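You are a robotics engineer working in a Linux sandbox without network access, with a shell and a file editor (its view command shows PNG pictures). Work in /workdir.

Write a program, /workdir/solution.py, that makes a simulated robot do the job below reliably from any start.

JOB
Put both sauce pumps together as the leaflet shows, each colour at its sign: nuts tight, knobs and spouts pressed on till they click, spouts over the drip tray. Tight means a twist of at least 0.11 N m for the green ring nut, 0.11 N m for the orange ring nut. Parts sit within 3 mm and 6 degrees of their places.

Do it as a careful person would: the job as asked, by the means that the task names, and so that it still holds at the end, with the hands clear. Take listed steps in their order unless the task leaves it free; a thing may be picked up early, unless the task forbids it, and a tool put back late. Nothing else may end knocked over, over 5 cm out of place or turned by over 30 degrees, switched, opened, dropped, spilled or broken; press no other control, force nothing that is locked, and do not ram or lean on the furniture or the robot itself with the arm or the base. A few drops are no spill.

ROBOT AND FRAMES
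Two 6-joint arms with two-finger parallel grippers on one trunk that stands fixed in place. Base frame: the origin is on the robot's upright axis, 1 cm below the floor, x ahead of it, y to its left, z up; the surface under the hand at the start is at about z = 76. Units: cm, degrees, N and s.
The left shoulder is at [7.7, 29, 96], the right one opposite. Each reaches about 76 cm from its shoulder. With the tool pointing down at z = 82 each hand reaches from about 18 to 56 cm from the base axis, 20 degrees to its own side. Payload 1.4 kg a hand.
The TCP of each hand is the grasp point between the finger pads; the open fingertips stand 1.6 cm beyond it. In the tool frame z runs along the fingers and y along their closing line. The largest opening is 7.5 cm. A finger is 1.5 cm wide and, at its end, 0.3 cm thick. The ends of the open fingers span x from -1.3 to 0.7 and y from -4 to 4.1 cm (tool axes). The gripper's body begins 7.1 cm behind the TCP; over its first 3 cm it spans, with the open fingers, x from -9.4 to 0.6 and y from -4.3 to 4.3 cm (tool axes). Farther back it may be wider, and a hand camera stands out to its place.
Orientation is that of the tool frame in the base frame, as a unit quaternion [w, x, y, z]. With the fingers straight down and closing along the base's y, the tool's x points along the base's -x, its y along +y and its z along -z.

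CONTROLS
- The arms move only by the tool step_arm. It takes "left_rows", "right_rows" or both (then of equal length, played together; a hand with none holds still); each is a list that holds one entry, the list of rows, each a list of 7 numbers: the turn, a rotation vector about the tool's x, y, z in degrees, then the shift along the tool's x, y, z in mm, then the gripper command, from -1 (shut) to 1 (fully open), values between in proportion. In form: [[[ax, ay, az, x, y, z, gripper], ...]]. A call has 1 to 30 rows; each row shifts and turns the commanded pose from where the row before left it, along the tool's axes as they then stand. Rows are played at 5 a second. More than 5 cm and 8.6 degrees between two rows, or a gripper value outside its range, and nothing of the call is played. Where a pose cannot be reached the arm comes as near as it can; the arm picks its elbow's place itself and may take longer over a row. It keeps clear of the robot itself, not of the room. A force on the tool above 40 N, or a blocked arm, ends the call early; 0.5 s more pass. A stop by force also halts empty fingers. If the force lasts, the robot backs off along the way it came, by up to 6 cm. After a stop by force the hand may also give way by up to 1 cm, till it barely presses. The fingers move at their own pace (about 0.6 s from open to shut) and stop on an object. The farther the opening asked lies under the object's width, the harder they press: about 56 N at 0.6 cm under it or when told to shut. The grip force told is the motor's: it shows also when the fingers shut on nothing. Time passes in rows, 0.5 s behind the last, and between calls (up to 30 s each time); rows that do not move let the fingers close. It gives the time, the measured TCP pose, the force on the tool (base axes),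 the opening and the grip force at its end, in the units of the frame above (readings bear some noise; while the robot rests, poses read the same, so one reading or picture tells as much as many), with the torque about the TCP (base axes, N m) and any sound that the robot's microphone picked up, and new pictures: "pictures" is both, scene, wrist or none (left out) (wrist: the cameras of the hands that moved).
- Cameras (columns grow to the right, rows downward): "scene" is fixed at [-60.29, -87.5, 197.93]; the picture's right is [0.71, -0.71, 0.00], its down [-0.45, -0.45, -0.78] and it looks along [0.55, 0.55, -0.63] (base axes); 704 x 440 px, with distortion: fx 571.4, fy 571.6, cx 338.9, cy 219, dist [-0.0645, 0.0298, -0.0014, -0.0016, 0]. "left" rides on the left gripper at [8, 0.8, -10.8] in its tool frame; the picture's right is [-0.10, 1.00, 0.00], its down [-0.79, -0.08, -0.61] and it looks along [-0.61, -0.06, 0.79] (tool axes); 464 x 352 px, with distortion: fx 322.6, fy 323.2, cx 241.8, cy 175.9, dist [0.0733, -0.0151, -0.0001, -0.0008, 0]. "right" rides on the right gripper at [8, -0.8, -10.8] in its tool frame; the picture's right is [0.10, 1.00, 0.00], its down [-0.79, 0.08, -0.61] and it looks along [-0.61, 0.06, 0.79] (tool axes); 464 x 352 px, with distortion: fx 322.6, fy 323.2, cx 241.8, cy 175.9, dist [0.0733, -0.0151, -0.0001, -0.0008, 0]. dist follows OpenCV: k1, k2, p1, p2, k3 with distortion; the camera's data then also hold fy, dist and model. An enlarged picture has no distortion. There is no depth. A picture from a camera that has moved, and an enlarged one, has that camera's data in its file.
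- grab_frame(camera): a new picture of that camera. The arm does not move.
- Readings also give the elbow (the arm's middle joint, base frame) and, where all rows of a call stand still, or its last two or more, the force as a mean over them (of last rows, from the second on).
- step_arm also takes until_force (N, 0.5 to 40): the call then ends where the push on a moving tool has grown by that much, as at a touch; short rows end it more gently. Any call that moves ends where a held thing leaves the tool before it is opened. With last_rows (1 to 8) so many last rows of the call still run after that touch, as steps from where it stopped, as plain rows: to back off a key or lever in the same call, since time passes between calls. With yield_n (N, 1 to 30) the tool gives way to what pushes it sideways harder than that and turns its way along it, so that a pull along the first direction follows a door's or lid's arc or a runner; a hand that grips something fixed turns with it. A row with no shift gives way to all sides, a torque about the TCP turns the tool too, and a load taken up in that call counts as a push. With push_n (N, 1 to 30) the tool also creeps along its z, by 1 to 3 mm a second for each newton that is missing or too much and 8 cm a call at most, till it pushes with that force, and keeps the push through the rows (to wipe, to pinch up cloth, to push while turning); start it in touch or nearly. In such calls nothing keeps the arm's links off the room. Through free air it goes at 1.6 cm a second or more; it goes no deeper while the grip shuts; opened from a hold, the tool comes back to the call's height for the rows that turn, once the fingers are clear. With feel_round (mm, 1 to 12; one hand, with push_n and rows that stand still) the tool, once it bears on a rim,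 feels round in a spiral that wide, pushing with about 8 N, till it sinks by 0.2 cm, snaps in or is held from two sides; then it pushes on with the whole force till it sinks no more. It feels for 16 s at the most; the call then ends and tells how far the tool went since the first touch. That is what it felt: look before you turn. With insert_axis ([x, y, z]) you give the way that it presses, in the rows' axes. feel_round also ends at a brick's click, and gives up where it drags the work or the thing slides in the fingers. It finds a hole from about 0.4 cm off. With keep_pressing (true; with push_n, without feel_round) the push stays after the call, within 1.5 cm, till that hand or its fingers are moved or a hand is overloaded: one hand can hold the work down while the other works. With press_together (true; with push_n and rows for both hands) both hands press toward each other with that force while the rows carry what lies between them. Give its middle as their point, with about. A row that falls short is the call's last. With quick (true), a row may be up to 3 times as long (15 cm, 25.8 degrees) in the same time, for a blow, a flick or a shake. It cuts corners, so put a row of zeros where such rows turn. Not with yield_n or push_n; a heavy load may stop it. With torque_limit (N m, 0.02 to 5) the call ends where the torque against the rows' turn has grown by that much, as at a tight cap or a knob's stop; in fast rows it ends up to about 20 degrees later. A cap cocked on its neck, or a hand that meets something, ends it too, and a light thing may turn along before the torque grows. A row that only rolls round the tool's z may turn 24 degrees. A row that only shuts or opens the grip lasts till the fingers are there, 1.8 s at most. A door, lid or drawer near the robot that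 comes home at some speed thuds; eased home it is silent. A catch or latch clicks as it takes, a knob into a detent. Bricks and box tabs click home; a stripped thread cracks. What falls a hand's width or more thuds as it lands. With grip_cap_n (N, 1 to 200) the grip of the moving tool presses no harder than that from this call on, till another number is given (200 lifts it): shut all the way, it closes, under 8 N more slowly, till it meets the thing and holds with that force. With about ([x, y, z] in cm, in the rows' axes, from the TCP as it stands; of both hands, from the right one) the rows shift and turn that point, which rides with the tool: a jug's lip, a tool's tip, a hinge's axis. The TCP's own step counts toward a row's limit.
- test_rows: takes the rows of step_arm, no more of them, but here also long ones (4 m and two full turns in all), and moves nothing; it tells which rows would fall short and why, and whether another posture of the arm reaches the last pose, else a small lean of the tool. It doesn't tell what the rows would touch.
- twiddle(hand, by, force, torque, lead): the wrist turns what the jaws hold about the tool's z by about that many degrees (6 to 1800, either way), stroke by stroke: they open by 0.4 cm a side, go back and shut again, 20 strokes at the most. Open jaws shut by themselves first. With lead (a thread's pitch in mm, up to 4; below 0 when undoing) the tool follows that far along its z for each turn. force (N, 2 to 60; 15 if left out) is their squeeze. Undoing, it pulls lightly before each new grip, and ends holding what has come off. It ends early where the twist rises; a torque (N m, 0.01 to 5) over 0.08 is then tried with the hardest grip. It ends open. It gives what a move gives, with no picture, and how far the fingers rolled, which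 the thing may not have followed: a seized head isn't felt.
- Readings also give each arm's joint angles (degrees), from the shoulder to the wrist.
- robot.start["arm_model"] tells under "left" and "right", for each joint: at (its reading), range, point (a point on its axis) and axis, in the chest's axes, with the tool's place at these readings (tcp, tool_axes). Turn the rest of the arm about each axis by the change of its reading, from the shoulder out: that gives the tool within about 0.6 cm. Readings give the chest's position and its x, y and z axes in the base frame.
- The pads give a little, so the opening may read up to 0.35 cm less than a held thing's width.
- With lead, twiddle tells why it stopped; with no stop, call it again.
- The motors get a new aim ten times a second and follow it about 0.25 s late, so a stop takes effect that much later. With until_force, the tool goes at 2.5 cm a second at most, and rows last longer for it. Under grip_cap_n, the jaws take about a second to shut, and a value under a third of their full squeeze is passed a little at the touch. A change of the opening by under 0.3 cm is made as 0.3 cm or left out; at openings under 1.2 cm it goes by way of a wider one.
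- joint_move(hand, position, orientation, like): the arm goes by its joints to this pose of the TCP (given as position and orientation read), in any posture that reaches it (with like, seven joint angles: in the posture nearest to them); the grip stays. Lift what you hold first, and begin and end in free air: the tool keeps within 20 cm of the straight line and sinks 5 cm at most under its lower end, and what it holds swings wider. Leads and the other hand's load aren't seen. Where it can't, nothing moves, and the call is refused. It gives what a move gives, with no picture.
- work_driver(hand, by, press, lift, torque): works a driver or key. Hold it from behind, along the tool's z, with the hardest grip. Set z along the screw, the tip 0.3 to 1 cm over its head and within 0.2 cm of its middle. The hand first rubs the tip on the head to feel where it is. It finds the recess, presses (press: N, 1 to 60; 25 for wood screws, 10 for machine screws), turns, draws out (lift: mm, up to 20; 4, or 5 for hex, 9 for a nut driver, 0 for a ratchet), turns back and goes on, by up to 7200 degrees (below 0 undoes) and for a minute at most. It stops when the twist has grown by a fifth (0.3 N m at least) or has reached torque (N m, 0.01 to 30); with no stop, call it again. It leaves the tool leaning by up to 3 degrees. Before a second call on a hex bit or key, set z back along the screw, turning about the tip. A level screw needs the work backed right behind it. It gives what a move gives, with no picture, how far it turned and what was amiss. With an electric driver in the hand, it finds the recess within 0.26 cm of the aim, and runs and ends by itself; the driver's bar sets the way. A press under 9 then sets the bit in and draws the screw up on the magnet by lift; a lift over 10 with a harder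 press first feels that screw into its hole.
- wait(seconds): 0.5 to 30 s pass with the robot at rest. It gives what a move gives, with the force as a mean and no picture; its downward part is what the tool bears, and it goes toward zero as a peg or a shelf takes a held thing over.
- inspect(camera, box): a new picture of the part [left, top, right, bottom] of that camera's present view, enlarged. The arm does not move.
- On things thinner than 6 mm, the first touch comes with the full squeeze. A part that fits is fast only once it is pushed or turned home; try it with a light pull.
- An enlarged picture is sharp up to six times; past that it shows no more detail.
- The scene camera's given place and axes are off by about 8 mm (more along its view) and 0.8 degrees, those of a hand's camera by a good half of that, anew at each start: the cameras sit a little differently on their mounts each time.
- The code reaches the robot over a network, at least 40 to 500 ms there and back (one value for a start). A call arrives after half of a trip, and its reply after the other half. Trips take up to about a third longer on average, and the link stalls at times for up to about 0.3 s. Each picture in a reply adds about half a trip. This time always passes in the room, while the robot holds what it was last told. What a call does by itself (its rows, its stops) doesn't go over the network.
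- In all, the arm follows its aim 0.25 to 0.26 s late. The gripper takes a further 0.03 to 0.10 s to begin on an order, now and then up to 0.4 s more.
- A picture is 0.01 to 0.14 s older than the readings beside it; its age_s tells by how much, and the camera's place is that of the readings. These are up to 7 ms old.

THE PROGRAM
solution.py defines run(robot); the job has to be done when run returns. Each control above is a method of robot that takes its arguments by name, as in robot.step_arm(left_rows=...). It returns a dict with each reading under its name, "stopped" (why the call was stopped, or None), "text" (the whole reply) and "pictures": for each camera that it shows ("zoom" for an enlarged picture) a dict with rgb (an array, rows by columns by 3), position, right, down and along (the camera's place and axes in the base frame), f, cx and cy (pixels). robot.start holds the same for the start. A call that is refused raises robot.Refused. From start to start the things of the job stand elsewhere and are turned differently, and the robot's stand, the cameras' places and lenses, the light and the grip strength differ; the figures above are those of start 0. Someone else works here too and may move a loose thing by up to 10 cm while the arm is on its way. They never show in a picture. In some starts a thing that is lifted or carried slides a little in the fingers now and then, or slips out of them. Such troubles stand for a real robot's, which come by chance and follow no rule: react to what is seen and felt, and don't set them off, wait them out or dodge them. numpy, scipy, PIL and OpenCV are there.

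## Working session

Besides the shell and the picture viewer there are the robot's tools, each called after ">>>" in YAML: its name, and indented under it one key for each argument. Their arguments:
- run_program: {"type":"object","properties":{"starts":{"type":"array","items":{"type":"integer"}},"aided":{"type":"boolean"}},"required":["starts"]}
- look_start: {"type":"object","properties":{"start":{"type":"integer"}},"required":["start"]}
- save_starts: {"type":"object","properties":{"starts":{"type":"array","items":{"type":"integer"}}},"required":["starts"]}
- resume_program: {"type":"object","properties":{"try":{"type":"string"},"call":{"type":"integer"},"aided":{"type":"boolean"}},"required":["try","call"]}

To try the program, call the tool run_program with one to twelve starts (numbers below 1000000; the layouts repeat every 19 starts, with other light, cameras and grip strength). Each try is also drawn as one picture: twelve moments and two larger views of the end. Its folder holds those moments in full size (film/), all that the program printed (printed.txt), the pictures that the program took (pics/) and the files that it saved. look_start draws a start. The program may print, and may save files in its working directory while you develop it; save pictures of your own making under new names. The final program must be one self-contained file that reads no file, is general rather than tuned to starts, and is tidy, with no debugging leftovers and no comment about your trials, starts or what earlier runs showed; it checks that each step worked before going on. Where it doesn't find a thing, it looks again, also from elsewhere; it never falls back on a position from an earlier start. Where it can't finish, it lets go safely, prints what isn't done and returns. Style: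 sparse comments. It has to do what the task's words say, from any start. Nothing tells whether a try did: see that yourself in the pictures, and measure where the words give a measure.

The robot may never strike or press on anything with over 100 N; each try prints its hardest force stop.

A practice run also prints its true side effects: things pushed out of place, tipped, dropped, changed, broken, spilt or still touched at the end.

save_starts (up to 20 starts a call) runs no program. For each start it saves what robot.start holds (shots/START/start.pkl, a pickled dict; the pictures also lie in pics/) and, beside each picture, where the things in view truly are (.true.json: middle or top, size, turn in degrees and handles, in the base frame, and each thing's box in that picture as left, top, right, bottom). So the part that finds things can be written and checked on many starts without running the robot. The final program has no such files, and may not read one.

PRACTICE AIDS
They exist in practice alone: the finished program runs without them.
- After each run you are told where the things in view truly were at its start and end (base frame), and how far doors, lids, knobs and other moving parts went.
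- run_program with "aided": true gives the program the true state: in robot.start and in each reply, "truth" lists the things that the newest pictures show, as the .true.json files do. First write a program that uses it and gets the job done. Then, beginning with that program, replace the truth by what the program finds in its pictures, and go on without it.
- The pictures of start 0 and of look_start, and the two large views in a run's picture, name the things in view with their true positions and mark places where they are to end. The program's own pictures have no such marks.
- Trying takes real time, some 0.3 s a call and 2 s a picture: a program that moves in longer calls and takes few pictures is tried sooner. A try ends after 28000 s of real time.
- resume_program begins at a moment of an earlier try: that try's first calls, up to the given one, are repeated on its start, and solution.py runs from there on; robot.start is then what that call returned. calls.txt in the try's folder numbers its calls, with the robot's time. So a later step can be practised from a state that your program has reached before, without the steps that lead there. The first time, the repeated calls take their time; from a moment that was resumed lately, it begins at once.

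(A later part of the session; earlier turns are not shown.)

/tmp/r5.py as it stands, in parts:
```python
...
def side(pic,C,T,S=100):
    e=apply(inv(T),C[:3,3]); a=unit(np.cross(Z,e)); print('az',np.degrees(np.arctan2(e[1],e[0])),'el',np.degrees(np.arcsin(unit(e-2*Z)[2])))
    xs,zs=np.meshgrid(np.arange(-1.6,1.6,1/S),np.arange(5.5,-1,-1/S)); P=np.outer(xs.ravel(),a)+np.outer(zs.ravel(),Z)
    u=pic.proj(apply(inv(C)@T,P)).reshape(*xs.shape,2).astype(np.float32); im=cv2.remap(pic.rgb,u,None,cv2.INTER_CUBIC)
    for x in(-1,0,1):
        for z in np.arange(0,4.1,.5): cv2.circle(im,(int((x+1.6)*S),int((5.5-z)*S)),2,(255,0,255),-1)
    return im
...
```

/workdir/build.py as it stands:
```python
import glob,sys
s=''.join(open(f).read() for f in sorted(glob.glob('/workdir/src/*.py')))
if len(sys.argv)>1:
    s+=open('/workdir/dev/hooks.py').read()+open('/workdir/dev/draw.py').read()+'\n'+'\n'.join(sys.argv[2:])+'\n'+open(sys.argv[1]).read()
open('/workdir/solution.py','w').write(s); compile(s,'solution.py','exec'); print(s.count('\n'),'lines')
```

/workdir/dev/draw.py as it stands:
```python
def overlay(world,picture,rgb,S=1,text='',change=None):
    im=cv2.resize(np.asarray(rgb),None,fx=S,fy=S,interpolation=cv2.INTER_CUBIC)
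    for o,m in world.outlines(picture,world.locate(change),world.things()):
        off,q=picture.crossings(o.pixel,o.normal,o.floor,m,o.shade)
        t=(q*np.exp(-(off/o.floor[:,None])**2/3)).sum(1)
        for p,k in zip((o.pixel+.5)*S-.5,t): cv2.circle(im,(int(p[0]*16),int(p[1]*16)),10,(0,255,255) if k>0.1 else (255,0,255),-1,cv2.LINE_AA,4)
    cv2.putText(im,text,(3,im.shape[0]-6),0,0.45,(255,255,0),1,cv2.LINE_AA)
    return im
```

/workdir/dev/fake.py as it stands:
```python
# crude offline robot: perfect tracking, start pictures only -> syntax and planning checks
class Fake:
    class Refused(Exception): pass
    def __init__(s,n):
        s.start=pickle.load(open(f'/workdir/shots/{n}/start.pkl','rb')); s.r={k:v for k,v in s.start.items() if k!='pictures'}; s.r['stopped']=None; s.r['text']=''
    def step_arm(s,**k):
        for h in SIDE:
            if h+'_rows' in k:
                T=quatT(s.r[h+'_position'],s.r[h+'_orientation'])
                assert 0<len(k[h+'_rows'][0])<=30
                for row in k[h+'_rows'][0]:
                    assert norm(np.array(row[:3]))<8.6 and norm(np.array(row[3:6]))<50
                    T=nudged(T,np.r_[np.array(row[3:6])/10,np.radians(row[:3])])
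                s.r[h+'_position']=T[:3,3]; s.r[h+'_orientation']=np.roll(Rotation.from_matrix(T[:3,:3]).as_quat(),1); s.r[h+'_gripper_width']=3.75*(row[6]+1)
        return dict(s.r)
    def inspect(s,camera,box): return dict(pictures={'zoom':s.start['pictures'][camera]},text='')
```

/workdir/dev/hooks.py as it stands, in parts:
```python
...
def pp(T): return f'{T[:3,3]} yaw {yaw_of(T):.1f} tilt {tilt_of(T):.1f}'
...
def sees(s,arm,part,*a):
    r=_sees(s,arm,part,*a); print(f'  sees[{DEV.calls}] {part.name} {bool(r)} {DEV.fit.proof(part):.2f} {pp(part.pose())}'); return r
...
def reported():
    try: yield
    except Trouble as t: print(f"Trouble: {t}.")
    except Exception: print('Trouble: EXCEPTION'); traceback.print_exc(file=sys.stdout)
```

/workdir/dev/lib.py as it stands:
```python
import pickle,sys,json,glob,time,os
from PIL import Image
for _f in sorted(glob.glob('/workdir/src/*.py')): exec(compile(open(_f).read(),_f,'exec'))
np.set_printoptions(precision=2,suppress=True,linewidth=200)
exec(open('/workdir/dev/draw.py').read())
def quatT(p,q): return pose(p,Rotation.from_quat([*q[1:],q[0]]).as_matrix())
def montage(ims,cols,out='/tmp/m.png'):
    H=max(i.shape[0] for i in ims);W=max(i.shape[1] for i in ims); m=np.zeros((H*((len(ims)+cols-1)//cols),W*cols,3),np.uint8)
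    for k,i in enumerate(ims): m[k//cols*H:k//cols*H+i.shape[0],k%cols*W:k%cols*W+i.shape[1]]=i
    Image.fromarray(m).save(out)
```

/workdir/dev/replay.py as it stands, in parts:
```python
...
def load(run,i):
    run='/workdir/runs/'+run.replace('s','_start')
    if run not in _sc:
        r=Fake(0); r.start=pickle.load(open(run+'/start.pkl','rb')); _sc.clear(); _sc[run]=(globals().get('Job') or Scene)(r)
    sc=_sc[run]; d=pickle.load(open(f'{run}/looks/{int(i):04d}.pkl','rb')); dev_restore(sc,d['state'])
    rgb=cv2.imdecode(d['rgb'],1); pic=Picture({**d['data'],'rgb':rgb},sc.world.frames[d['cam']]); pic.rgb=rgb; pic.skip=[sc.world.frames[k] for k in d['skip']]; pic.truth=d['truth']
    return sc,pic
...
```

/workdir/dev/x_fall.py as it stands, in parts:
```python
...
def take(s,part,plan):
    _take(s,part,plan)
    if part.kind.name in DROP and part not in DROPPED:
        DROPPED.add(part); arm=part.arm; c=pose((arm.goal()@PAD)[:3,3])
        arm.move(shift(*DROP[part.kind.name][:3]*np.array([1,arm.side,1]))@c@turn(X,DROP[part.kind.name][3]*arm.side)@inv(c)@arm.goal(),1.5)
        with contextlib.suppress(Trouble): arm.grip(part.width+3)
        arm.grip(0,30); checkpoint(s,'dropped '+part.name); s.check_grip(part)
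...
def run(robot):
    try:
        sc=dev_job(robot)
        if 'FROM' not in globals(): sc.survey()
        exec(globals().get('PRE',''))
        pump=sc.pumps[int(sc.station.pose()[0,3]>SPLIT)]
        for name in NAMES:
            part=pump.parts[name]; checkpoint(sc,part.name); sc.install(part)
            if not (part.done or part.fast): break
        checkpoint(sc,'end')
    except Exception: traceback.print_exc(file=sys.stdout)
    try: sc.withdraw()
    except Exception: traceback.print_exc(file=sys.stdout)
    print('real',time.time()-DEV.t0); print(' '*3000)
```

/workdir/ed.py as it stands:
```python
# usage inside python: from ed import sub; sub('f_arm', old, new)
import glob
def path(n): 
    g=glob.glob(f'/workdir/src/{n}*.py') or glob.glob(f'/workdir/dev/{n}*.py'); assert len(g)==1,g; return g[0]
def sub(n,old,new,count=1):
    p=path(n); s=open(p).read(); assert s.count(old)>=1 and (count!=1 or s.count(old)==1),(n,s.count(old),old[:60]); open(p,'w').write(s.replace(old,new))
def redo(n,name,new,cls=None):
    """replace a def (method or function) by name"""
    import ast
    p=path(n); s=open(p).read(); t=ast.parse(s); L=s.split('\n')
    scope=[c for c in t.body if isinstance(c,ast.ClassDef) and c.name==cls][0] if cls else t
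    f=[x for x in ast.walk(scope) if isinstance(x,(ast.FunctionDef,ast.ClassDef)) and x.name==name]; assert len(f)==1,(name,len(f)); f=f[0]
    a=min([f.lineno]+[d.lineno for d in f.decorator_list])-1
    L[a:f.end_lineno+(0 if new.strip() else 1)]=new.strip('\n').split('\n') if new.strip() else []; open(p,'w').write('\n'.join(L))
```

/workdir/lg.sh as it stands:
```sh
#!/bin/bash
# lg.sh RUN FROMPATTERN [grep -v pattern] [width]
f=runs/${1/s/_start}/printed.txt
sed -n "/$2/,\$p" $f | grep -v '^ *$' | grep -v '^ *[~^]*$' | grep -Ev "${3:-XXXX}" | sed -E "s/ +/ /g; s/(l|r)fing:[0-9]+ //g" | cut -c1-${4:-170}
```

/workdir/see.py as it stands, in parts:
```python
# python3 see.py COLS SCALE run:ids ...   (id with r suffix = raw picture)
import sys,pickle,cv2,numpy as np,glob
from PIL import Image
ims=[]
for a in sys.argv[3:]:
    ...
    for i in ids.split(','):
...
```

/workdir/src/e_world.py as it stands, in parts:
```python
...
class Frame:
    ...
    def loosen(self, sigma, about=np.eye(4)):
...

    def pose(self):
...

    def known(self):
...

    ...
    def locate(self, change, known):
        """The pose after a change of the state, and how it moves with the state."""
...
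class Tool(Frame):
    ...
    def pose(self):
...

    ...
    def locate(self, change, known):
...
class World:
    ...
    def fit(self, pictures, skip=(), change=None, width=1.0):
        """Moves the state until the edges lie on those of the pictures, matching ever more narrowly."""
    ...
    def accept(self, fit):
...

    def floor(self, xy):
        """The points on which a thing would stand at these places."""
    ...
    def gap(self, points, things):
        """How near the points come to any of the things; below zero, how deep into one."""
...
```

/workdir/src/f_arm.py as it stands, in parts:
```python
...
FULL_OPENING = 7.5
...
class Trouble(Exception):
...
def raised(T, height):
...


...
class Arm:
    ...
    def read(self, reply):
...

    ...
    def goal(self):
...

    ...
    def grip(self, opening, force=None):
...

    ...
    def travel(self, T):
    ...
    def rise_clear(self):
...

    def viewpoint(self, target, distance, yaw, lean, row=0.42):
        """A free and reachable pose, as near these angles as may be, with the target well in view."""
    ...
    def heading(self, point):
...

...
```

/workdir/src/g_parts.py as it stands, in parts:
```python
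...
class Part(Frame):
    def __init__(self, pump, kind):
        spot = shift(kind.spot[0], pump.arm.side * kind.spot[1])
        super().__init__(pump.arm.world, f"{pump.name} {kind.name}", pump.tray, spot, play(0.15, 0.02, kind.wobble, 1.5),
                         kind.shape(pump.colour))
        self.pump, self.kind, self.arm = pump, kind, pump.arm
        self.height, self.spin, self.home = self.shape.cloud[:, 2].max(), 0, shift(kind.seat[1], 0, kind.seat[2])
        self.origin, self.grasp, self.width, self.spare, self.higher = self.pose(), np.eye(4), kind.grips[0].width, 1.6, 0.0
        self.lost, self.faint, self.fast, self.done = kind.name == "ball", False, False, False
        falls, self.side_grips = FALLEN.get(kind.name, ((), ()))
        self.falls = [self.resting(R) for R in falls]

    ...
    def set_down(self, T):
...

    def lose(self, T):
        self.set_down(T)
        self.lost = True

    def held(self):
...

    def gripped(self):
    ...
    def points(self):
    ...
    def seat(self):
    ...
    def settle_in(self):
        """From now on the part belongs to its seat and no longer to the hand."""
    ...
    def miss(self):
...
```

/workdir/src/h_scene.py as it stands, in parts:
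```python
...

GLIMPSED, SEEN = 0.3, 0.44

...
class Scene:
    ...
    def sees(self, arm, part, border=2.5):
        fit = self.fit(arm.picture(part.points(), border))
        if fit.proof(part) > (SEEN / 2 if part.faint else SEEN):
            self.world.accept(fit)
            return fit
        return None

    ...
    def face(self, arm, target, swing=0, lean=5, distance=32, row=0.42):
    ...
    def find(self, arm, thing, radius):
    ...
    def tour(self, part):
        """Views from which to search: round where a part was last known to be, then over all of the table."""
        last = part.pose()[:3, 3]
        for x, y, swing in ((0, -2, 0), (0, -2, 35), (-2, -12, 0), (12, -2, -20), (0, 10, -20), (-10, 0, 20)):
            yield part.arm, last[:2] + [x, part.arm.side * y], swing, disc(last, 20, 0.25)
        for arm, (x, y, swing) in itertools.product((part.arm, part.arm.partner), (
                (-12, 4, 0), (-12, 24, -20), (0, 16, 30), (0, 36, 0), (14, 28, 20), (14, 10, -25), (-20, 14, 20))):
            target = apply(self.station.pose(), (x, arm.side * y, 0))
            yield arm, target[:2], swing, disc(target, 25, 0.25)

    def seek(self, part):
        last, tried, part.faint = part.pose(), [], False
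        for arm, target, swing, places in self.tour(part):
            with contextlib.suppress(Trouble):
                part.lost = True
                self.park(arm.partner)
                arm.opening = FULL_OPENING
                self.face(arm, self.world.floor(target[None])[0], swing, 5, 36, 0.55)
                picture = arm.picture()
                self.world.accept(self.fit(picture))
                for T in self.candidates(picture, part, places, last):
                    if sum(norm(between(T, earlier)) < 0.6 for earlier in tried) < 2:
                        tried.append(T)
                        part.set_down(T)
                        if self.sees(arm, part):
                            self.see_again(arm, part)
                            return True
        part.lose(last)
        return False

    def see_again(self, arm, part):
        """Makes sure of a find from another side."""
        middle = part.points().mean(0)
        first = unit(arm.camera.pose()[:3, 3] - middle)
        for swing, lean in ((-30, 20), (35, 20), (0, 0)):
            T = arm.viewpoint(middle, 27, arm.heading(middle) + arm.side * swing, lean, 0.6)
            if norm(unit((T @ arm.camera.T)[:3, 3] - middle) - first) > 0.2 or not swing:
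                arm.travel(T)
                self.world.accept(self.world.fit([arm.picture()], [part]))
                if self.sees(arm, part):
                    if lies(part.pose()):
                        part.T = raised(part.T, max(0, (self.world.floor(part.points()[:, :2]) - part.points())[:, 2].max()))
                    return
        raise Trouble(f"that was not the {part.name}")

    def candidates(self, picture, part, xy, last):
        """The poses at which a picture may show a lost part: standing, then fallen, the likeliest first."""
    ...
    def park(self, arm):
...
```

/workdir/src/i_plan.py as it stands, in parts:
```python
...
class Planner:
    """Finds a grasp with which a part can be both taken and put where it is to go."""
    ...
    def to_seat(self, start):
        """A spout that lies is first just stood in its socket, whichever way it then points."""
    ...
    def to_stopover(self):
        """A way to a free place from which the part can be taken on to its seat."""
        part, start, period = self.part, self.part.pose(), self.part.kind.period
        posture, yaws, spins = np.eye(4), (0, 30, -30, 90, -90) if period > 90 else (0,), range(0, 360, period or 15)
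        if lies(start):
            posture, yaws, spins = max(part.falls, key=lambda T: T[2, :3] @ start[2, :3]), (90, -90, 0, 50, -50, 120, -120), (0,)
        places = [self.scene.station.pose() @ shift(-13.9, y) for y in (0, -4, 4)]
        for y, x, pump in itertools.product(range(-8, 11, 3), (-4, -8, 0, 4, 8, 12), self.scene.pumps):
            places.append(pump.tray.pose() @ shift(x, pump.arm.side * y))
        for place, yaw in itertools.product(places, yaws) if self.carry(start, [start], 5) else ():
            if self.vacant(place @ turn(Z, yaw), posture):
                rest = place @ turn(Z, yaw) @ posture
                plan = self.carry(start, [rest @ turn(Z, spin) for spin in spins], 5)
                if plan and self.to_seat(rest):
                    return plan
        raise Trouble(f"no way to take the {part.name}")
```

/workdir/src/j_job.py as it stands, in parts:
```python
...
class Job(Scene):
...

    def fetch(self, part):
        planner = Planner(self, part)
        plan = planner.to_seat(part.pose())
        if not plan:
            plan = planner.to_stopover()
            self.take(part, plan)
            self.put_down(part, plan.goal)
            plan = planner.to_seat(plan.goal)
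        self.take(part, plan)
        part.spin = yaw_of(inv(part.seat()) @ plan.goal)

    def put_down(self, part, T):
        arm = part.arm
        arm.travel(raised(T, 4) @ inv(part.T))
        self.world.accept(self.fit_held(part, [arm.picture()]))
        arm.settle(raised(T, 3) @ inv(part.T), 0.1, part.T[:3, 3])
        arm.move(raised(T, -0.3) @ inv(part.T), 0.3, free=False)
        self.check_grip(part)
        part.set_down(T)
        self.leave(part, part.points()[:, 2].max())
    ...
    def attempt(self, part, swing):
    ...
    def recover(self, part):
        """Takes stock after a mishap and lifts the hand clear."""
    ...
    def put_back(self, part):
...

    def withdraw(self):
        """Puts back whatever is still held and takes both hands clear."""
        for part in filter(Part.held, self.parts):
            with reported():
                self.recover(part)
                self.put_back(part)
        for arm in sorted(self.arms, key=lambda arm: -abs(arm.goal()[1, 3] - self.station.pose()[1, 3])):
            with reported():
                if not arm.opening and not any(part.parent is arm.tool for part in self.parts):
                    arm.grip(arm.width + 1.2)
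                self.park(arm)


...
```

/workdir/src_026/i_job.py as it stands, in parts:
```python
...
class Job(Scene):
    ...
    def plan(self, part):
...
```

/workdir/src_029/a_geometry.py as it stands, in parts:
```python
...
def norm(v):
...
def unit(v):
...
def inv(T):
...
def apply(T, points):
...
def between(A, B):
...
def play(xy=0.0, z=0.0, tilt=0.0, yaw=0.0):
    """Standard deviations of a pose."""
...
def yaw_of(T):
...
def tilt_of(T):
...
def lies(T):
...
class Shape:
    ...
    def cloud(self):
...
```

View /tmp/m.png

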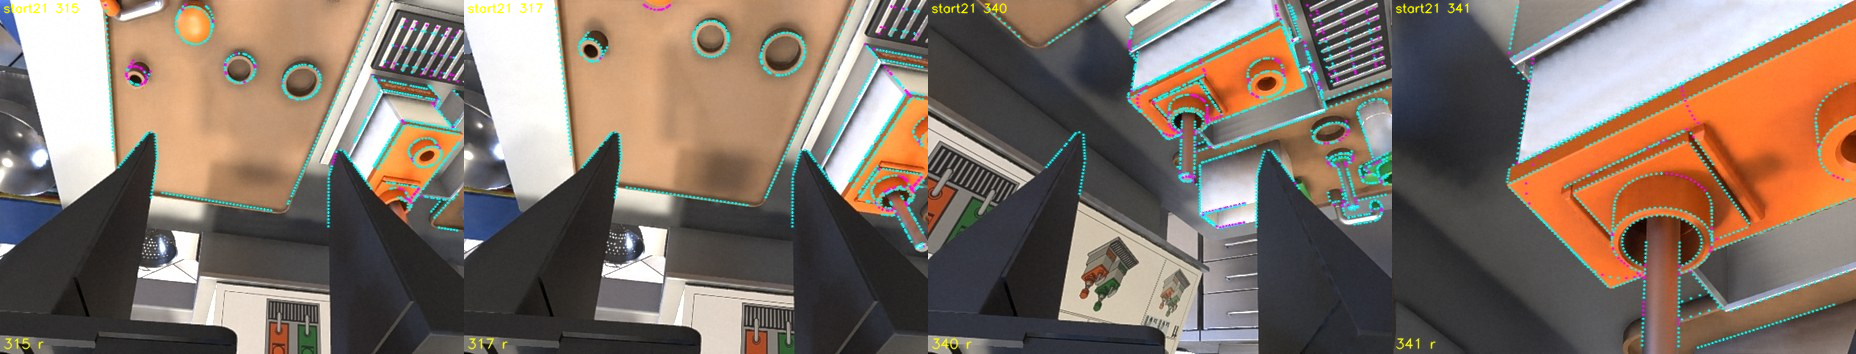

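```bash
cd /workdir && cat > e.py <<'E'
from ed import *
sub('h','GLIMPSED, SEEN = 0.3, 0.44','GLIMPSED, SEEN, SURE = 0.3, 0.44, 0.6')
sub('h','((0, -2, 0), (0, -2, 35), (-2, -12, 0), (12, -2, -20), (0, 10, -20), (-10, 0, 20))','((-2, -2, 0), (-11, 0, 20), (0, -2, 35), (-2, -12, 0), (-3, 10, -20), (12, -2, -20))')
redo('h','seek','''
    def seek(self, part, but=()):
        """Searches for a part; a doubtful find counts only when further views have shown no better one."""
        last, tried, best, part.faint = part.pose(), 2 * list(but), (0, None), False
        for number, view in enumerate(self.tour(part)):
            with contextlib.suppress(Trouble):
                proof = self.search(part, last, tried, *view)
                if proof > max(SURE - 0.02 * number, best[0]):
                    return True
                best = max(best, (proof, part.pose()), key=lambda find: find[0])
            if best[0] > max(SURE - 0.02 * number, 0):
                part.set_down(best[1])
                return True
        part.lose(last)
        part.vain_searches += 1
        return False

    def search(self, part, last, tried, arm, target, swing, places):
        part.lost = True
        self.park(arm.partner)
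        arm.opening = FULL_OPENING
        self.face(arm, self.world.floor(target[None])[0], swing, 5, 36, 0.55)
        picture = arm.picture()
        self.world.accept(self.fit(picture))
        for T in self.candidates(picture, part, places, last):
            if sum(norm(between(T, earlier)) < 0.6 for earlier in tried) < 2:
                tried.append(T)
                part.set_down(T)
                if fit := self.sees(arm, part):
                    return (fit.proof(part) + self.see_again(arm, part).proof(part)) / 2
        return 0
''')
redo('h','see_again','''
    def see_again(self, arm, part):
        """Makes sure of a find from another side."""
        middle = part.points().mean(0)
        first = unit(arm.camera.pose()[:3, 3] - middle)
        for swing, lean in ((-30, 20), (35, 20), (0, 0)):
            T = arm.viewpoint(middle, 27, arm.heading(middle) + arm.side * swing, lean, 0.6)
            if norm(unit((T @ arm.camera.T)[:3, 3] - middle) - first) > 0.2 or not swing:
                arm.travel(T)
                self.world.accept(self.world.fit([arm.picture()], [part]))
                if fit := self.sees(arm, part):
                    if lies(part.pose()):
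                        part.T = raised(part.T, max(0, (self.world.floor(part.points()[:, :2]) - part.points())[:, 2].max()))
                    return fit
        raise Trouble(f"that was not the {part.name}")
''')
sub('g','''        falls, self.side_grips''','''        self.vain_searches = 0
        falls, self.side_grips''')
redo('j','install','''
    def start_over(self, part):
        """After several failures, doubts the grasp or the find."""
        if part.held():
            self.put_back(part)
        elif part.parent is self.world.table and part.miss() > 1.5:
            self.seek(part, but=[part.pose()])

    def install(self, part):
        for number, swing in enumerate((0, 0, -20, 15, -35, 0) * 2):
            with reported():
                if number:
                    self.recover(part)
                if number == 6:
                    self.start_over(part)
                self.attempt(part, swing)
                part.done = True
            if part.done or part.vain_searches > 3:
                return
''')
E
python3 e.py; cat > /tmp/t8.py <<'E'
exec(open('/workdir/dev/replay.py').read())
for i in (260,265,268,271,277,278):
    sc,pic=load('032s20',i); p=sc.parts[18]; f=sc.fit(pic); T=p.locate(f.change,{})[0]
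    print(i,pp(p.pose()),'->',pp(T),'lowest',(p.points()-sc.world.floor(p.points()[:,:2]))[:,2].min().round(2),(apply(T,p.shape.cloud)-sc.world.floor(p.points()[:,:2]))[:,2].min().round(2),f.proof(p))
E
python3 /tmp/t8.py;  python3 see.py 4 1 032s20:265,271,278,286
```

```text
260 [50.93 32.74 79.86] yaw -2.9 tilt 18.7 -> [50.93 32.74 79.87] yaw -2.9 tilt 18.7 lowest 4.11 4.12 0.0
265 [50.91 22.8  76.36] yaw -107.2 tilt 88.6 -> [50.71 22.77 75.71] yaw -106.7 tilt 78.4 lowest -0.61 -0.55 0.6390425768448773
268 [50.68 22.76 75.74] yaw -106.7 tilt 78.3 -> [50.58 22.81 75.84] yaw -106.4 tilt 76.8 lowest -0.54 -0.44 0.39439482408823423
271 [50.68 22.77 75.75] yaw -106.7 tilt 78.3 -> [50.53 22.81 75.87] yaw -106.7 tilt 76.3 lowest -0.54 -0.4 0.4772914332399287
277 [50.52 22.81 76.25] yaw -106.6 tilt 76.3 -> [50.52 22.8  76.25] yaw -106.6 tilt 76.3 lowest 0.0 -0.0 0.0
278 [50.13 22.59 76.47] yaw -112.0 tilt 79.8 -> [50.23 22.69 76.37] yaw -109.5 tilt 77.9 lowest -0.36 0.08 0.6586360099262348
```

View /tmp/m.png

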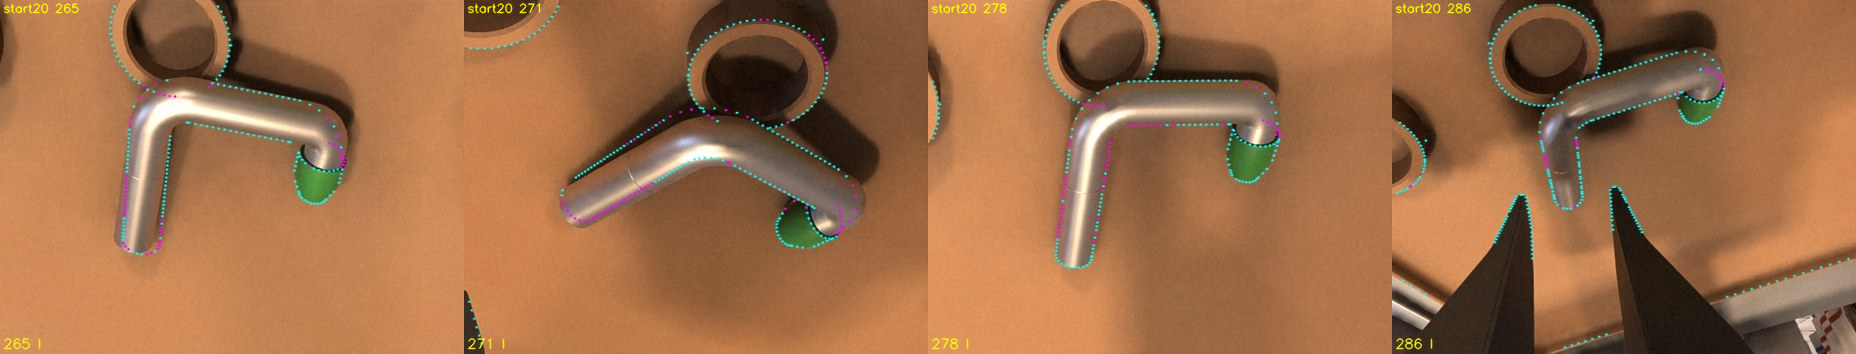

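```bash
cd /workdir && cat > e.py <<'E'
from ed import *
sub('h','''        first = unit(arm.camera.pose()[:3, 3] - middle)
''','''        first = unit(arm.camera.pose()[:3, 3] - middle)
        part.doubt_depth(first, 1)
''')
sub('h','''                    if lies(part.pose()):
                        part.T = raised(part.T, max(0, (self.world.floor(part.points()[:, :2]) - part.points())[:, 2].max()))
''','''                    part.doubt_depth(unit(arm.camera.pose()[:3, 3] - middle), 0.5)
''')
sub('g','''    def lose(self''','''    def doubt_depth(self, to_eye, share):
        """One view tells little of how high a fallen part lies, except that it is above the floor."""
        if tilt_of(self.pose()) > 8:
            sunk = (self.world.floor(self.points()[:, :2]) - self.points())[:, 2].max()
            self.T = pose(to_eye / to_eye[2] * np.clip(sunk, 0, 0.6)) @ self.T
            self.loosen(share * play(0.12, 0.25, 4, 2), pose(self.shape.cloud.mean(0), self.pose()[:3, :3].T))

    def lose(self''')
E
python3 e.py; python3 build.py dev/x_fall.py 'SPLIT=46.5' 'NAMES=["spout"]' 'DROP={}' 'FROM="033s21",311' 'PRE="sc.recover(sc.parts[19])"'
```

```text
2171 lines
```

```bash
cd /workdir && head -3 runs/033_start21/calls.txt; tail -2 runs/033_start21/calls.txt
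```

```text
1 2.1 s step_arm
2 3.7 s step_arm
3 6.7 s step_arm
351 674.7 s step_arm
352 679.1 s step_arm
```

>>> resume_program:
  try: "033_start21"
  call: 311
  aided: true

```text
start 21: the program ran to its end; ended at 693 s after 49 calls; force stops 0; side effects: none; picture: runs/034_start21/film.png
truly, at the start (base frame, cm): sauce station middle [47.4, 1.0, 76.3], turned -83.0 degrees; sauce jar middle [54.7, 19.8, 78.8], turned -83.0 degrees; green jar lid middle [53.4, 30.2, 75.9], turned -83.0 degrees; green pump barrel middle [38.3, 14.7, 79.4], turned -146.0 degrees; valve ball middle [34.3, 4.8, 74.8], turned 138.0 degrees; pump spring middle [33.5, 20.2, 76.5], turned -83.0 degrees; green piston middle [42.2, 23.1, 78.8], turned -83.0 degrees; portion collar middle [32.8, 25.7, 75.3], turned -83.0 degrees; sauce jar middle [60.6, -14.9, 78.8], turned -83.0 degrees; orange jar lid middle [61.8, -25.3, 75.9], turned -83.0 degrees; orange pump barrel middle [44.7, -12.5, 79.4], turned -95.0 degrees; valve ball middle [39.4, -14.9, 75.3], turned -83.0 degrees; pump spring middle [40.1, -20.4, 76.5], turned -83.0 degrees; orange piston middle [49.2, -21.1, 78.8], turned -83.0 degrees; portion collar middle [40.8, -25.8, 75.3], turned -83.0 degrees; green ring nut middle [32.1, 31.6, 75.4], turned -83.0 degrees
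truly, at the end (base frame, cm): sauce station middle [47.4, 1.0, 76.3], turned -83.0 degrees; sauce jar middle [54.7, 19.8, 78.8], turned -83.0 degrees; green jar lid middle [53.4, 30.2, 75.9], turned -83.0 degrees; green pump barrel middle [38.3, 14.7, 79.4], turned -146.0 degrees; valve ball middle [34.3, 4.8, 74.8], turned 138.0 degrees; pump spring middle [33.5, 20.2, 76.5], turned -83.0 degrees; green piston middle [42.2, 23.1, 78.8], turned -83.0 degrees; portion collar middle [32.8, 25.7, 75.3], turned -83.0 degrees; sauce jar middle [51.4, -3.2, 79.1], turned -83.0 degrees; orange jar lid middle [51.4, -3.2, 84.0], turned -83.0 degrees; orange pump barrel middle [53.6, -2.8, 81.2], turned -83.0 degrees; valve ball middle [39.3, -14.8, 75.3], turned -83.0 degrees; orange piston middle [53.6, -2.8, 86.9], turned -127.0 degrees; portion collar middle [40.2, -25.9, 75.3], turned -84.0 degrees; green ring nut middle [32.1, 31.6, 75.4], turned -83.0 degrees; green pump knob middle [38.1, 27.8, 75.8], turned -83.0 degrees
```

```bash
cd /workdir && grep -E "^==|Trouble|to_s|Error|check_seat|heard|grip.*\(0,|True" runs/034_start21/printed.txt | cut -c1-150 | head -50
```

```text
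== orange spout @call 313 t=622 real=395
  sees[330] orange spout True 0.45 [ 41.5  -36.71  75.31] yaw 155.9 tilt 86.4
  sees[339] orange spout True 0.69 [ 41.7  -36.73  76.26] yaw 157.1 tilt 100.2
  sees[342] orange spout True 0.75 [ 41.65 -36.81  76.15] yaw 157.6 tilt 99.7
  to_seat[342] None
Trouble: no way to take the orange spout.
  to_seat[343] None
Trouble: no way to take the orange spout.
  to_seat[344] None
Trouble: no way to take the orange spout.
  to_seat[345] None
Trouble: no way to take the orange spout.
  to_seat[346] None
Trouble: no way to take the orange spout.
  to_seat[347] None
Trouble: no way to take the orange spout.
  sees[351] orange spout True 0.58 [ 41.44 -36.86  76.39] yaw 158.2 tilt 98.9
  sees[354] orange spout True 0.67 [ 41.57 -36.84  76.2 ] yaw 157.5 tilt 99.9
  to_seat[354] None
Trouble: no way to take the orange spout.
  to_seat[355] None
Trouble: no way to take the orange spout.
  to_seat[356] None
Trouble: no way to take the orange spout.
  to_seat[357] None
Trouble: no way to take the orange spout.
  to_seat[358] None
Trouble: no way to take the orange spout.
  to_seat[359] None
Trouble: no way to take the orange spout.
== end @call 359 t=689 real=484
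```

```bash
cd /workdir && python3 see.py 4 1 034s21:330,339,341,342; cat dev/dry_why.py | head -40
```

```text
__name__='x'; exec(open('/workdir/dev/dry.py').read())
_tr=Arm.travel
def travel(s,T):
    try: _tr(s,T)
    except Trouble:
        here,cloud=s.goal(),s.obstacles(); print('here',pp(here),'to',pp(T),'partner',s.partner.goal()[:3,3])
        for level in min(here[2,3],T[2,3])+np.arange(0,30,4.5):
            A,B=(raised(P,max(0,level-P[2,3])) for P in (here,T)); ac=[A]+line(A,B,2.5)
            print(f'  {level:.0f} margin {min(map(s.margin,ac)):.0f} ({s.margin(A):.0f},{s.margin(B):.0f}) apart {min(map(s.apart,ac)):.0f} room {min(s.room(P,cloud) for P in ac):.1f}')
        raise
Arm.travel=travel
for a in sys.argv[1:]: dry(*eval(a))
```

View /tmp/m.png

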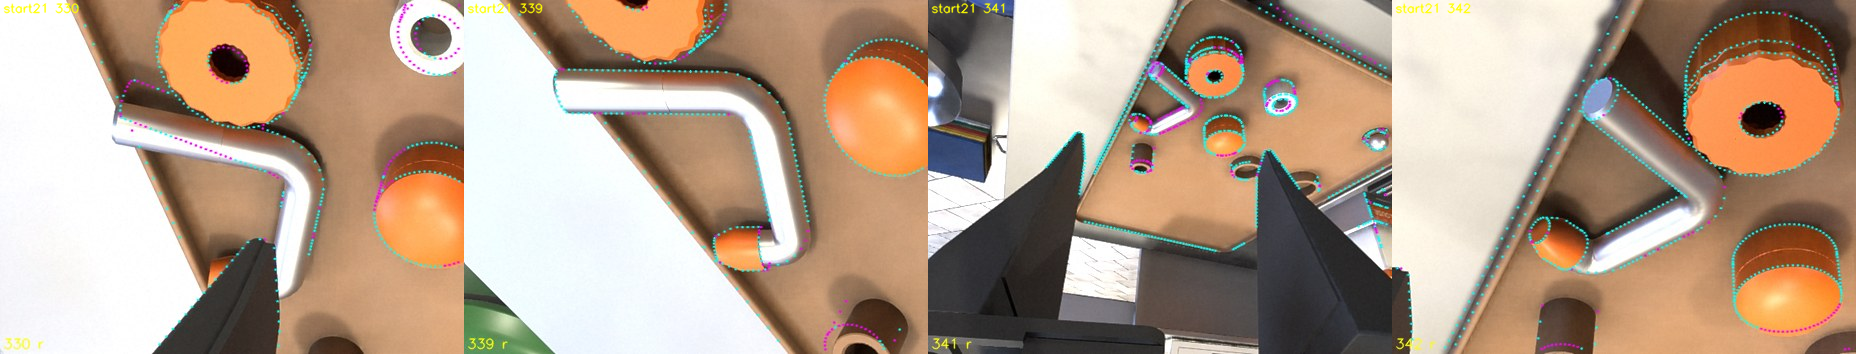

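```bash
cd /workdir && cat > e.py <<'E'
from ed import *
redo('j','fetch','''
    def fetch(self, part):
        """Where no grasp serves, the part or one that crowds it is first put somewhere else."""
        for _ in range(3):
            if plan := Planner(self, part).to_seat(part.pose()):
                part.spin = yaw_of(inv(part.seat()) @ plan.goal)
                self.take(part, plan)
                return
            gaps = {other: self.world.gap(part.points(), [other]) for other in self.parts if other.known() and not other.done}
            if not any(self.relocate(other) for other in sorted(gaps, key=lambda other: (other is not part, gaps[other])) if gaps[other] < 3):
                break
        raise Trouble(f"no way to take the {part.name}")

    def relocate(self, part):
        if plan := Planner(self, part).to_stopover():
            self.take(part, plan)
            self.put_down(part, plan.goal)
        return plan
''')
sub('i','''        raise Trouble(f"no way to take the {part.name}")''','''        return None''')
redo('j','recover','''
    def recover(self, keep=None):
        """Takes stock after a mishap, lifts the hands clear and puts back what they are not to keep."""
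        for part in filter(Part.held, self.parts):
            if part.fast:
                part.settle_in()
            elif not part.gripped():
                part.lose(part.pose())
        for arm in self.arms:
            if not arm.opening and not any(part.parent is arm.tool for part in self.parts):
                arm.grip(max(arm.width, 1.2) + 1.2)
            arm.rise_clear()
        for part in filter(Part.held, self.parts):
            if part is not keep:
                self.park(part.arm.partner)
                self.put_down(part, part.origin)
''')
redo('j','put_back','')
redo('j','start_over','')
redo('j','install','''
    def install(self, part):
        """After several failures, the grasp or the find itself is doubted."""
        for number, swing in enumerate((0, 0, -20, 15, -35, 0) * 2):
            with reported():
                doubtful = number == 6 and part.parent is self.world.table and part.miss() > 1.5
                if number:
                    self.recover(None if number == 6 else part)
                if doubtful:
                    self.seek(part, but=[part.pose()])
                self.attempt(part, swing)
                part.done = True
            if part.done or part.vain_searches > 3:
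                return
''')
redo('j','withdraw','''
    def withdraw(self):
        with reported():
            self.recover()
        for arm in 2 * sorted(self.arms, key=lambda arm: -abs(arm.goal()[1, 3] - self.station.pose()[1, 3])):
            with reported():
                self.park(arm)
''')
E
python3 e.py; python3 build.py dev/x_fall.py 'SPLIT=46.5' 'NAMES=["spout"]' 'DROP={}' 'FROM="033s21",311' 'PRE="sc.recover()"'; python3 dev/dry.py 44,3,0
```

```text
2168 lines
(44, 3, 0)
```

>>> resume_program:
  try: "033_start21"
  call: 311
  aided: true

```text
start 21: the program ran to its end; ended at 1224 s after 405 calls; force stops 0; side effects: none; picture: runs/035_start21/film.png
truly, at the start (base frame, cm): sauce station middle [47.4, 1.0, 76.3], turned -83.0 degrees; sauce jar middle [54.7, 19.8, 78.8], turned -83.0 degrees; green jar lid middle [53.4, 30.2, 75.9], turned -83.0 degrees; green pump barrel middle [38.3, 14.7, 79.4], turned -146.0 degrees; valve ball middle [34.3, 4.8, 74.8], turned 138.0 degrees; pump spring middle [33.5, 20.2, 76.5], turned -83.0 degrees; green piston middle [42.2, 23.1, 78.8], turned -83.0 degrees; portion collar middle [32.8, 25.7, 75.3], turned -83.0 degrees; sauce jar middle [60.6, -14.9, 78.8], turned -83.0 degrees; orange jar lid middle [61.8, -25.3, 75.9], turned -83.0 degrees; orange pump barrel middle [44.7, -12.5, 79.4], turned -95.0 degrees; valve ball middle [39.4, -14.9, 75.3], turned -83.0 degrees; pump spring middle [40.1, -20.4, 76.5], turned -83.0 degrees; orange piston middle [49.2, -21.1, 78.8], turned -83.0 degrees; portion collar middle [40.8, -25.8, 75.3], turned -83.0 degrees; green ring nut middle [32.1, 31.6, 75.4], turned -83.0 degrees
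truly, at the end (base frame, cm): sauce station middle [47.4, 1.0, 76.3], turned -83.0 degrees; sauce jar middle [54.7, 19.8, 78.8], turned -83.0 degrees; green jar lid middle [53.4, 30.2, 75.9], turned -83.0 degrees; green pump barrel middle [38.3, 14.7, 79.4], turned -146.0 degrees; valve ball middle [34.3, 4.8, 74.8], turned 138.0 degrees; pump spring middle [33.5, 20.2, 76.5], turned -83.0 degrees; green piston middle [42.2, 23.1, 78.8], turned -83.0 degrees; portion collar middle [32.8, 25.7, 75.3], turned -83.0 degrees; sauce jar middle [51.4, -3.2, 79.1], turned -83.0 degrees; orange jar lid middle [51.4, -3.2, 84.0], turned -83.0 degrees; orange pump barrel middle [53.6, -2.8, 81.2], turned -83.0 degrees; valve ball middle [39.3, -14.8, 75.3], turned -83.0 degrees; orange piston middle [53.6, -2.8, 86.9], turned -127.0 degrees; portion collar middle [43.0, -22.2, 75.3], turned -54.0 degrees; green ring nut middle [32.1, 31.6, 75.4], turned -83.0 degrees; green pump knob middle [38.1, 27.8, 75.8], turned -83.0 degrees
```

```bash
cd /workdir && grep -E "^==|Trouble|to_s|Error|check_seat|heard|grip.*\(0,|True" runs/035_start21/printed.txt | cut -c1-150 | head -50
```

```text
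== orange spout @call 314 t=623 real=5
  sees[335] orange spout True 0.68 [ 41.73 -36.89  76.24] yaw 157.7 tilt 101.4
  sees[338] orange spout True 0.77 [ 41.7  -36.89  76.14] yaw 157.8 tilt 99.8
  to_seat[338] None
  to_stopover[338] None
  to_seat[338] orange nut right cost 17 lean 30 pad [0.   0.   1.25] goal [53.74 -4.6  85.65] yaw -10.1 tilt 0.1
  to_stopover[338] orange nut right cost 3 lean 15 pad [0.   0.   1.25] goal [33.86 -1.72 73.93] yaw 65.1 tilt 0.0
  sees[340] orange nut True 0.79 [ 39.99 -32.8   74.46] yaw 4.0 tilt 1.0
  sees[343] orange nut True 0.80 [ 39.94 -32.77  74.48] yaw 4.0 tilt 1.0
  grip[345] right (0, 30.0) width 3.84 F [-0.3  0.1  1.2] grip 28.3
  to_seat[353] orange spout right cost 43 lean 80 pad [0.   0.25 2.94] goal [47.54 -5.17 84.43] yaw 94.9 tilt 0.2
  sees[356] orange spout True 0.62 [ 41.42 -36.88  76.05] yaw 157.6 tilt 98.9
  sees[358] orange spout True 0.50 [ 41.41 -36.89  76.  ] yaw 157.9 tilt 98.7
  grip[360] right (0, 55) width 1.05 F [-0.1  0.7  0.9] grip 57.8
Trouble: stopped in row 10 (right hand): the held thing left the tool; the commanded pose is now the measured one.
  sees[374] orange spout True 0.72 [ 34.17 -34.48  76.92] yaw 114.8 tilt 107.6
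  sees[377] orange spout True 0.78 [ 34.22 -34.58  76.71] yaw 114.3 tilt 107.2
  to_seat[377] orange spout right cost 34 lean 85 pad [0.  0.  2.9] goal [47.56 -5.18 84.42] yaw 64.8 tilt 0.1
  sees[379] orange spout True 0.75 [ 34.03 -34.6   76.69] yaw 114.9 tilt 107.0
  sees[382] orange spout True 0.71 [ 33.98 -34.6   76.71] yaw 114.8 tilt 107.0
  grip[384] right (0, 55) width 1.09 F [ 0.5 -0.5  0.9] grip 58.3
Trouble: stopped in row 10 (right hand): the held thing left the tool; the commanded pose is now the measured one.
  sees[395] orange spout True 0.65 [42.88 -3.69 76.3 ] yaw 93.6 tilt 91.5
  sees[401] orange spout True 0.51 [42.95 -3.48 75.94] yaw 94.8 tilt 88.7
  sees[408] orange spout True 0.47 [42.82 -6.04 75.84] yaw 93.1 tilt 83.9
  sees[417] orange spout True 0.45 [43.15 -5.91 75.68] yaw 96.0 tilt 84.2
  sees[423] orange spout True 0.45 [ 36.87 -20.71  74.77] yaw 72.0 tilt 11.4
  to_seat[432] orange spout right cost 242 lean 60 pad [-0.   -0.43  3.15] goal [47.53 -5.15 84.39] yaw 19.8 tilt 0.1
  sees[435] orange spout True 0.51 [42.62 -3.57 76.21] yaw 94.6 tilt 91.6
  sees[442] orange spout True 0.52 [42.73 -4.09 77.78] yaw 92.8 tilt 96.3
  sees[445] orange spout True 0.45 [42.73 -3.98 77.44] yaw 93.8 tilt 91.1
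  sees[448] orange spout True 0.58 [42.72 -3.68 76.57] yaw 94.6 tilt 89.2
  sees[460] orange spout True 0.47 [37.    5.24 75.8 ] yaw -175.8 tilt 87.2
  sees[469] orange spout True 0.46 [36.91  5.   75.89] yaw -176.6 tilt 83.7
  sees[472] orange spout True 0.79 [43.16 -3.37 77.15] yaw 97.6 tilt 98.6
  sees[481] orange spout True 0.52 [42.92 -3.64 77.36] yaw 94.0 tilt 95.8
Trouble: the orange spout was not where it had been.
  to_seat[483] orange spout right cost 223 lean 60 pad [0.  0.  2.9] goal [47.54 -5.16 84.35] yaw 19.7 tilt 0.1
  sees[494] orange spout True 0.52 [43.06 -7.35 77.69] yaw -88.0 tilt 100.0
  sees[503] orange spout True 0.53 [43.12 -7.46 77.51] yaw -87.4 tilt 97.0
  sees[506] orange spout True 0.54 [41.99 -3.89 78.79] yaw 89.9 tilt 108.0
  sees[515] orange spout True 0.48 [42.57 -3.4  77.83] yaw 95.4 tilt 95.3
  sees[528] orange spout True 0.67 [50.1   1.84 74.73] yaw -87.0 tilt 83.1
Trouble: the orange spout was not where it had been.
  to_seat[548] orange spout right cost 220 lean 60 pad [0.  0.  2.9] goal [47.58 -5.15 84.35] yaw 49.7 tilt 0.1
  sees[557] orange spout True 0.61 [42.62  1.8  76.92] yaw -88.8 tilt 94.8
  sees[566] orange spout True 0.54 [42.59  2.09 77.14] yaw -88.7 tilt 97.1
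  sees[582] orange spout True 0.45 [42.76 -0.89 77.21] yaw 94.9 tilt 98.9
  sees[585] orange spout True 0.45 [42.77 -1.   76.78] yaw 95.9 tilt 89.1
Trouble: the orange spout was not where it had been.
```

```bash
cd /workdir && ./lg.sh 035s21 'to_seat\[353\]' 'XXX' 170 | grep -v "False\| look" | head -42; python3 see.py 4 1 035s21:358,374,377,382,389r,391r,395,397r
```

```text
 to_seat[353] orange spout right cost 43 lean 80 pad [0. 0.25 2.94] goal [47.54 -5.17 84.43] yaw 94.9 tilt 0.2
 move[355] right err [-0.07 -0.02 -0.17] F [0.6 0.8 0.1] M [0.03 0.02 0.03]
 travel[355] right to [ 42.67 -33.83 80.89] err [-0.07 -0.02 -0.17] q [ 9. 44. 0. 53. -15. -61.]
 sees[356] orange spout True 0.62 [ 41.42 -36.88 76.05] yaw 157.6 tilt 98.9
 settle[357] err [-0.15 -0.07 0. ] F [-0.6 0.4 1.4]
 sees[358] orange spout True 0.50 [ 41.41 -36.89 76. ] yaw 157.9 tilt 98.7
 move[359] right err [-0.05 0.09 0.09] F [-0.2 0. 0.2] M [-0.01 0.05 -0.04]
 grip[360] right (0, 55) width 1.05 F [-0.1 0.7 0.9] grip 57.8
 move[361] right err [-0.1 -0.05 -0.35] F [ 0.3 -0.2 -0.9] M [ 0. -0.03 0.03]
 [362] step_arm: stopped in row 10 (right hand): the held thing left the tool; the commanded pose is now the measured one ['stopped in row 10 (right hand): the held thing
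Trouble: stopped in row 10 (right hand): the held thing left the tool; the commanded pose is now the measured one.
 move[363] left err [-0.24 0.04 -0.19] F [-0.4 -0.8 0.1] M [0.01 0.02 0.02]
 grip[364] right (2.4,) width 2.41 F [-1. -0.4 -0.3] grip 0.0
 move[365] right err [-0.01 0.04 0.02] F [-0.4 -0.7 0.6] M [ 0. -0.06 0. ]
 travel[366] right to [ 41.83 -23.82 99.7 ] err [0.04 0.15 0.11] q [ 12. 26. -23. 80. -0. -2.]
 travel[368] right to [ 32.09 -27.18 96.62] err [-0.14 -0.01 -0.23] q [ 8. 2. 15. 65. 1. -2.]
 sees[374] orange spout True 0.72 [ 34.17 -34.48 76.92] yaw 114.8 tilt 107.6
 travel[375] right to [ 30.52 -37.94 88.32] err [ 0.13 -0.05 0.13] q [-18. -6. 42. 37. 14. -42.]
 sees[377] orange spout True 0.78 [ 34.22 -34.58 76.71] yaw 114.3 tilt 107.2
 to_seat[377] orange spout right cost 34 lean 85 pad [0. 0. 2.9] goal [47.56 -5.18 84.42] yaw 64.8 tilt 0.1
 travel[378] right to [ 37.18 -33.52 81.74] err [-0.04 0.01 0.1 ] q [ 2. 46. -4. 67. -7. -20.]
 sees[379] orange spout True 0.75 [ 34.03 -34.6 76.69] yaw 114.9 tilt 107.0
 settle[381] err [0.01 0.02 0.09] F [ 1.2 0.3 -0.9]
 sees[382] orange spout True 0.71 [ 33.98 -34.6 76.71] yaw 114.8 tilt 107.0
 move[383] right err [0.15 0.05 0.11] F [ 1. -0.4 1.7] M [0. 0.07 0.03]
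 grip[384] right (0, 55) width 1.09 F [ 0.5 -0.5 0.9] grip 58.3
 move[385] right err [ 0.07 0.05 -0.38] F [-0.7 0.3 -1.1] M [ 0.01 0. -0.02]
 [386] step_arm: stopped in row 10 (right hand): the held thing left the tool; the commanded pose is now the measured one ['stopped in row 10 (right hand): the held thing
Trouble: stopped in row 10 (right hand): the held thing left the tool; the commanded pose is now the measured one.
 move[387] left err [-0.26 0. -0.2 ] F [0.6 0.6 0.5] M [-0.02 0.01 -0.02]
 grip[388] right (2.4,) width 2.41 F [-0.1 0.3 -0.1] grip 0.1
 move[389] right err [-0.04 -0.02 0.01] F [ 1.8 0.1 -0.2] M [-0.01 -0.03 -0.02]
 travel[390] right to [ 41.89 -23.8 99.63] err [ 0.02 0.05 -0.07] q [ 12. 27. -23. 80. 0. -2.]
 travel[392] right to [ 26.97 -26.12 96.54] err [-0.2 0.05 0.04] q [13. -9. 25. 66. 1. -2.]
 sees[395] orange spout True 0.65 [42.88 -3.69 76.3 ] yaw 93.6 tilt 91.5
 travel[396] right to [ 35.78 -13.48 88.39] err [ 0.25 -0.1 0.12] q [ 29. 11. 24. 37. 13. -39.]
 travel[399] right to [30.73 -5.95 88.39] err [-0.04 0.01 -0.09] q [ 48. 13. 21. 39. -13. 41.]
 sees[401] orange spout True 0.51 [42.95 -3.48 75.94] yaw 94.8 tilt 88.7
 travel[402] right to [ 21.76 -25.65 97.19] err [ 0.06 -0.08 0.04] q [ 11. -11. 26. 76. 2. 16.]
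 sees[408] orange spout True 0.47 [42.82 -6.04 75.84] yaw 93.1 tilt 83.9
 travel[409] right to [ 35.37 -15.61 88.44] err [ 0.26 -0.08 0.1 ] q [ 26. 9. 26. 37. 13. -40.]
 travel[412] right to [30.68 -7.87 88.44] err [-0.16 0.08 -0.07] q [ 46. 10. 24. 39. -13. 42.]Traceback (most recent call last):
  File "/workdir/see.py", line 9, in <module>
    im=cv2.imdecode(pickle.load(open(f+'.pkl','rb'))['rgb'],1) if i.endswith('r') or not glob.glob(f+'.jpg') else np.array(Image.open(f+'.jpg'))
                                ~~~~^^^^^^^^^^^^^^^
FileNotFoundError: [Errno 2] No such file or directory: '/workdir/runs/035_start21/looks/0389.pkl'
```

View runs/035_start21/film.png

```text
The path runs/035_start21/film.png is not an absolute path, it should start with `/`. Maybe you meant /runs/035_start21/film.png?
```

```bash
cd /workdir && python3 see.py 4 1 035s21:358,369,377,382,391r,393r,395,472; grep -h "left the tool" runs/0*/printed.txt | cut -c1-100 | grep step_arm; grep -c "left the tool" runs/0*/printed.txt | grep -v :0; tail -5 runs/035_start21/printed.txt | cut -c1-200
```

```text
   [261] step_arm: stopped in row 1 (right hand): the held thing left the tool; the commanded pose i
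   [362] step_arm: stopped in row 10 (right hand): the held thing left the tool; the commanded pose 
   [386] step_arm: stopped in row 10 (right hand): the held thing left the tool; the commanded pose 
runs/027_start26/printed.txt:2
runs/035_start21/printed.txt:4
  move[714] left err [-0.26  0.   -0.2 ] F [0.9 0.4 0.4] M [-0.01  0.    0.02]
  move[715] right err [-0.01 -0.    0.08] F [-0.1 -0.6 -0.4] M [-0.01  0.03  0.04]
  travel[716] right to [ 28.   -34.23 102.  ] err [0.23 0.17 0.06] q [ -8. -11.  13.  73.   2. -12.]
real 762.4265055656433
                                                                                                                                                                                                        
```

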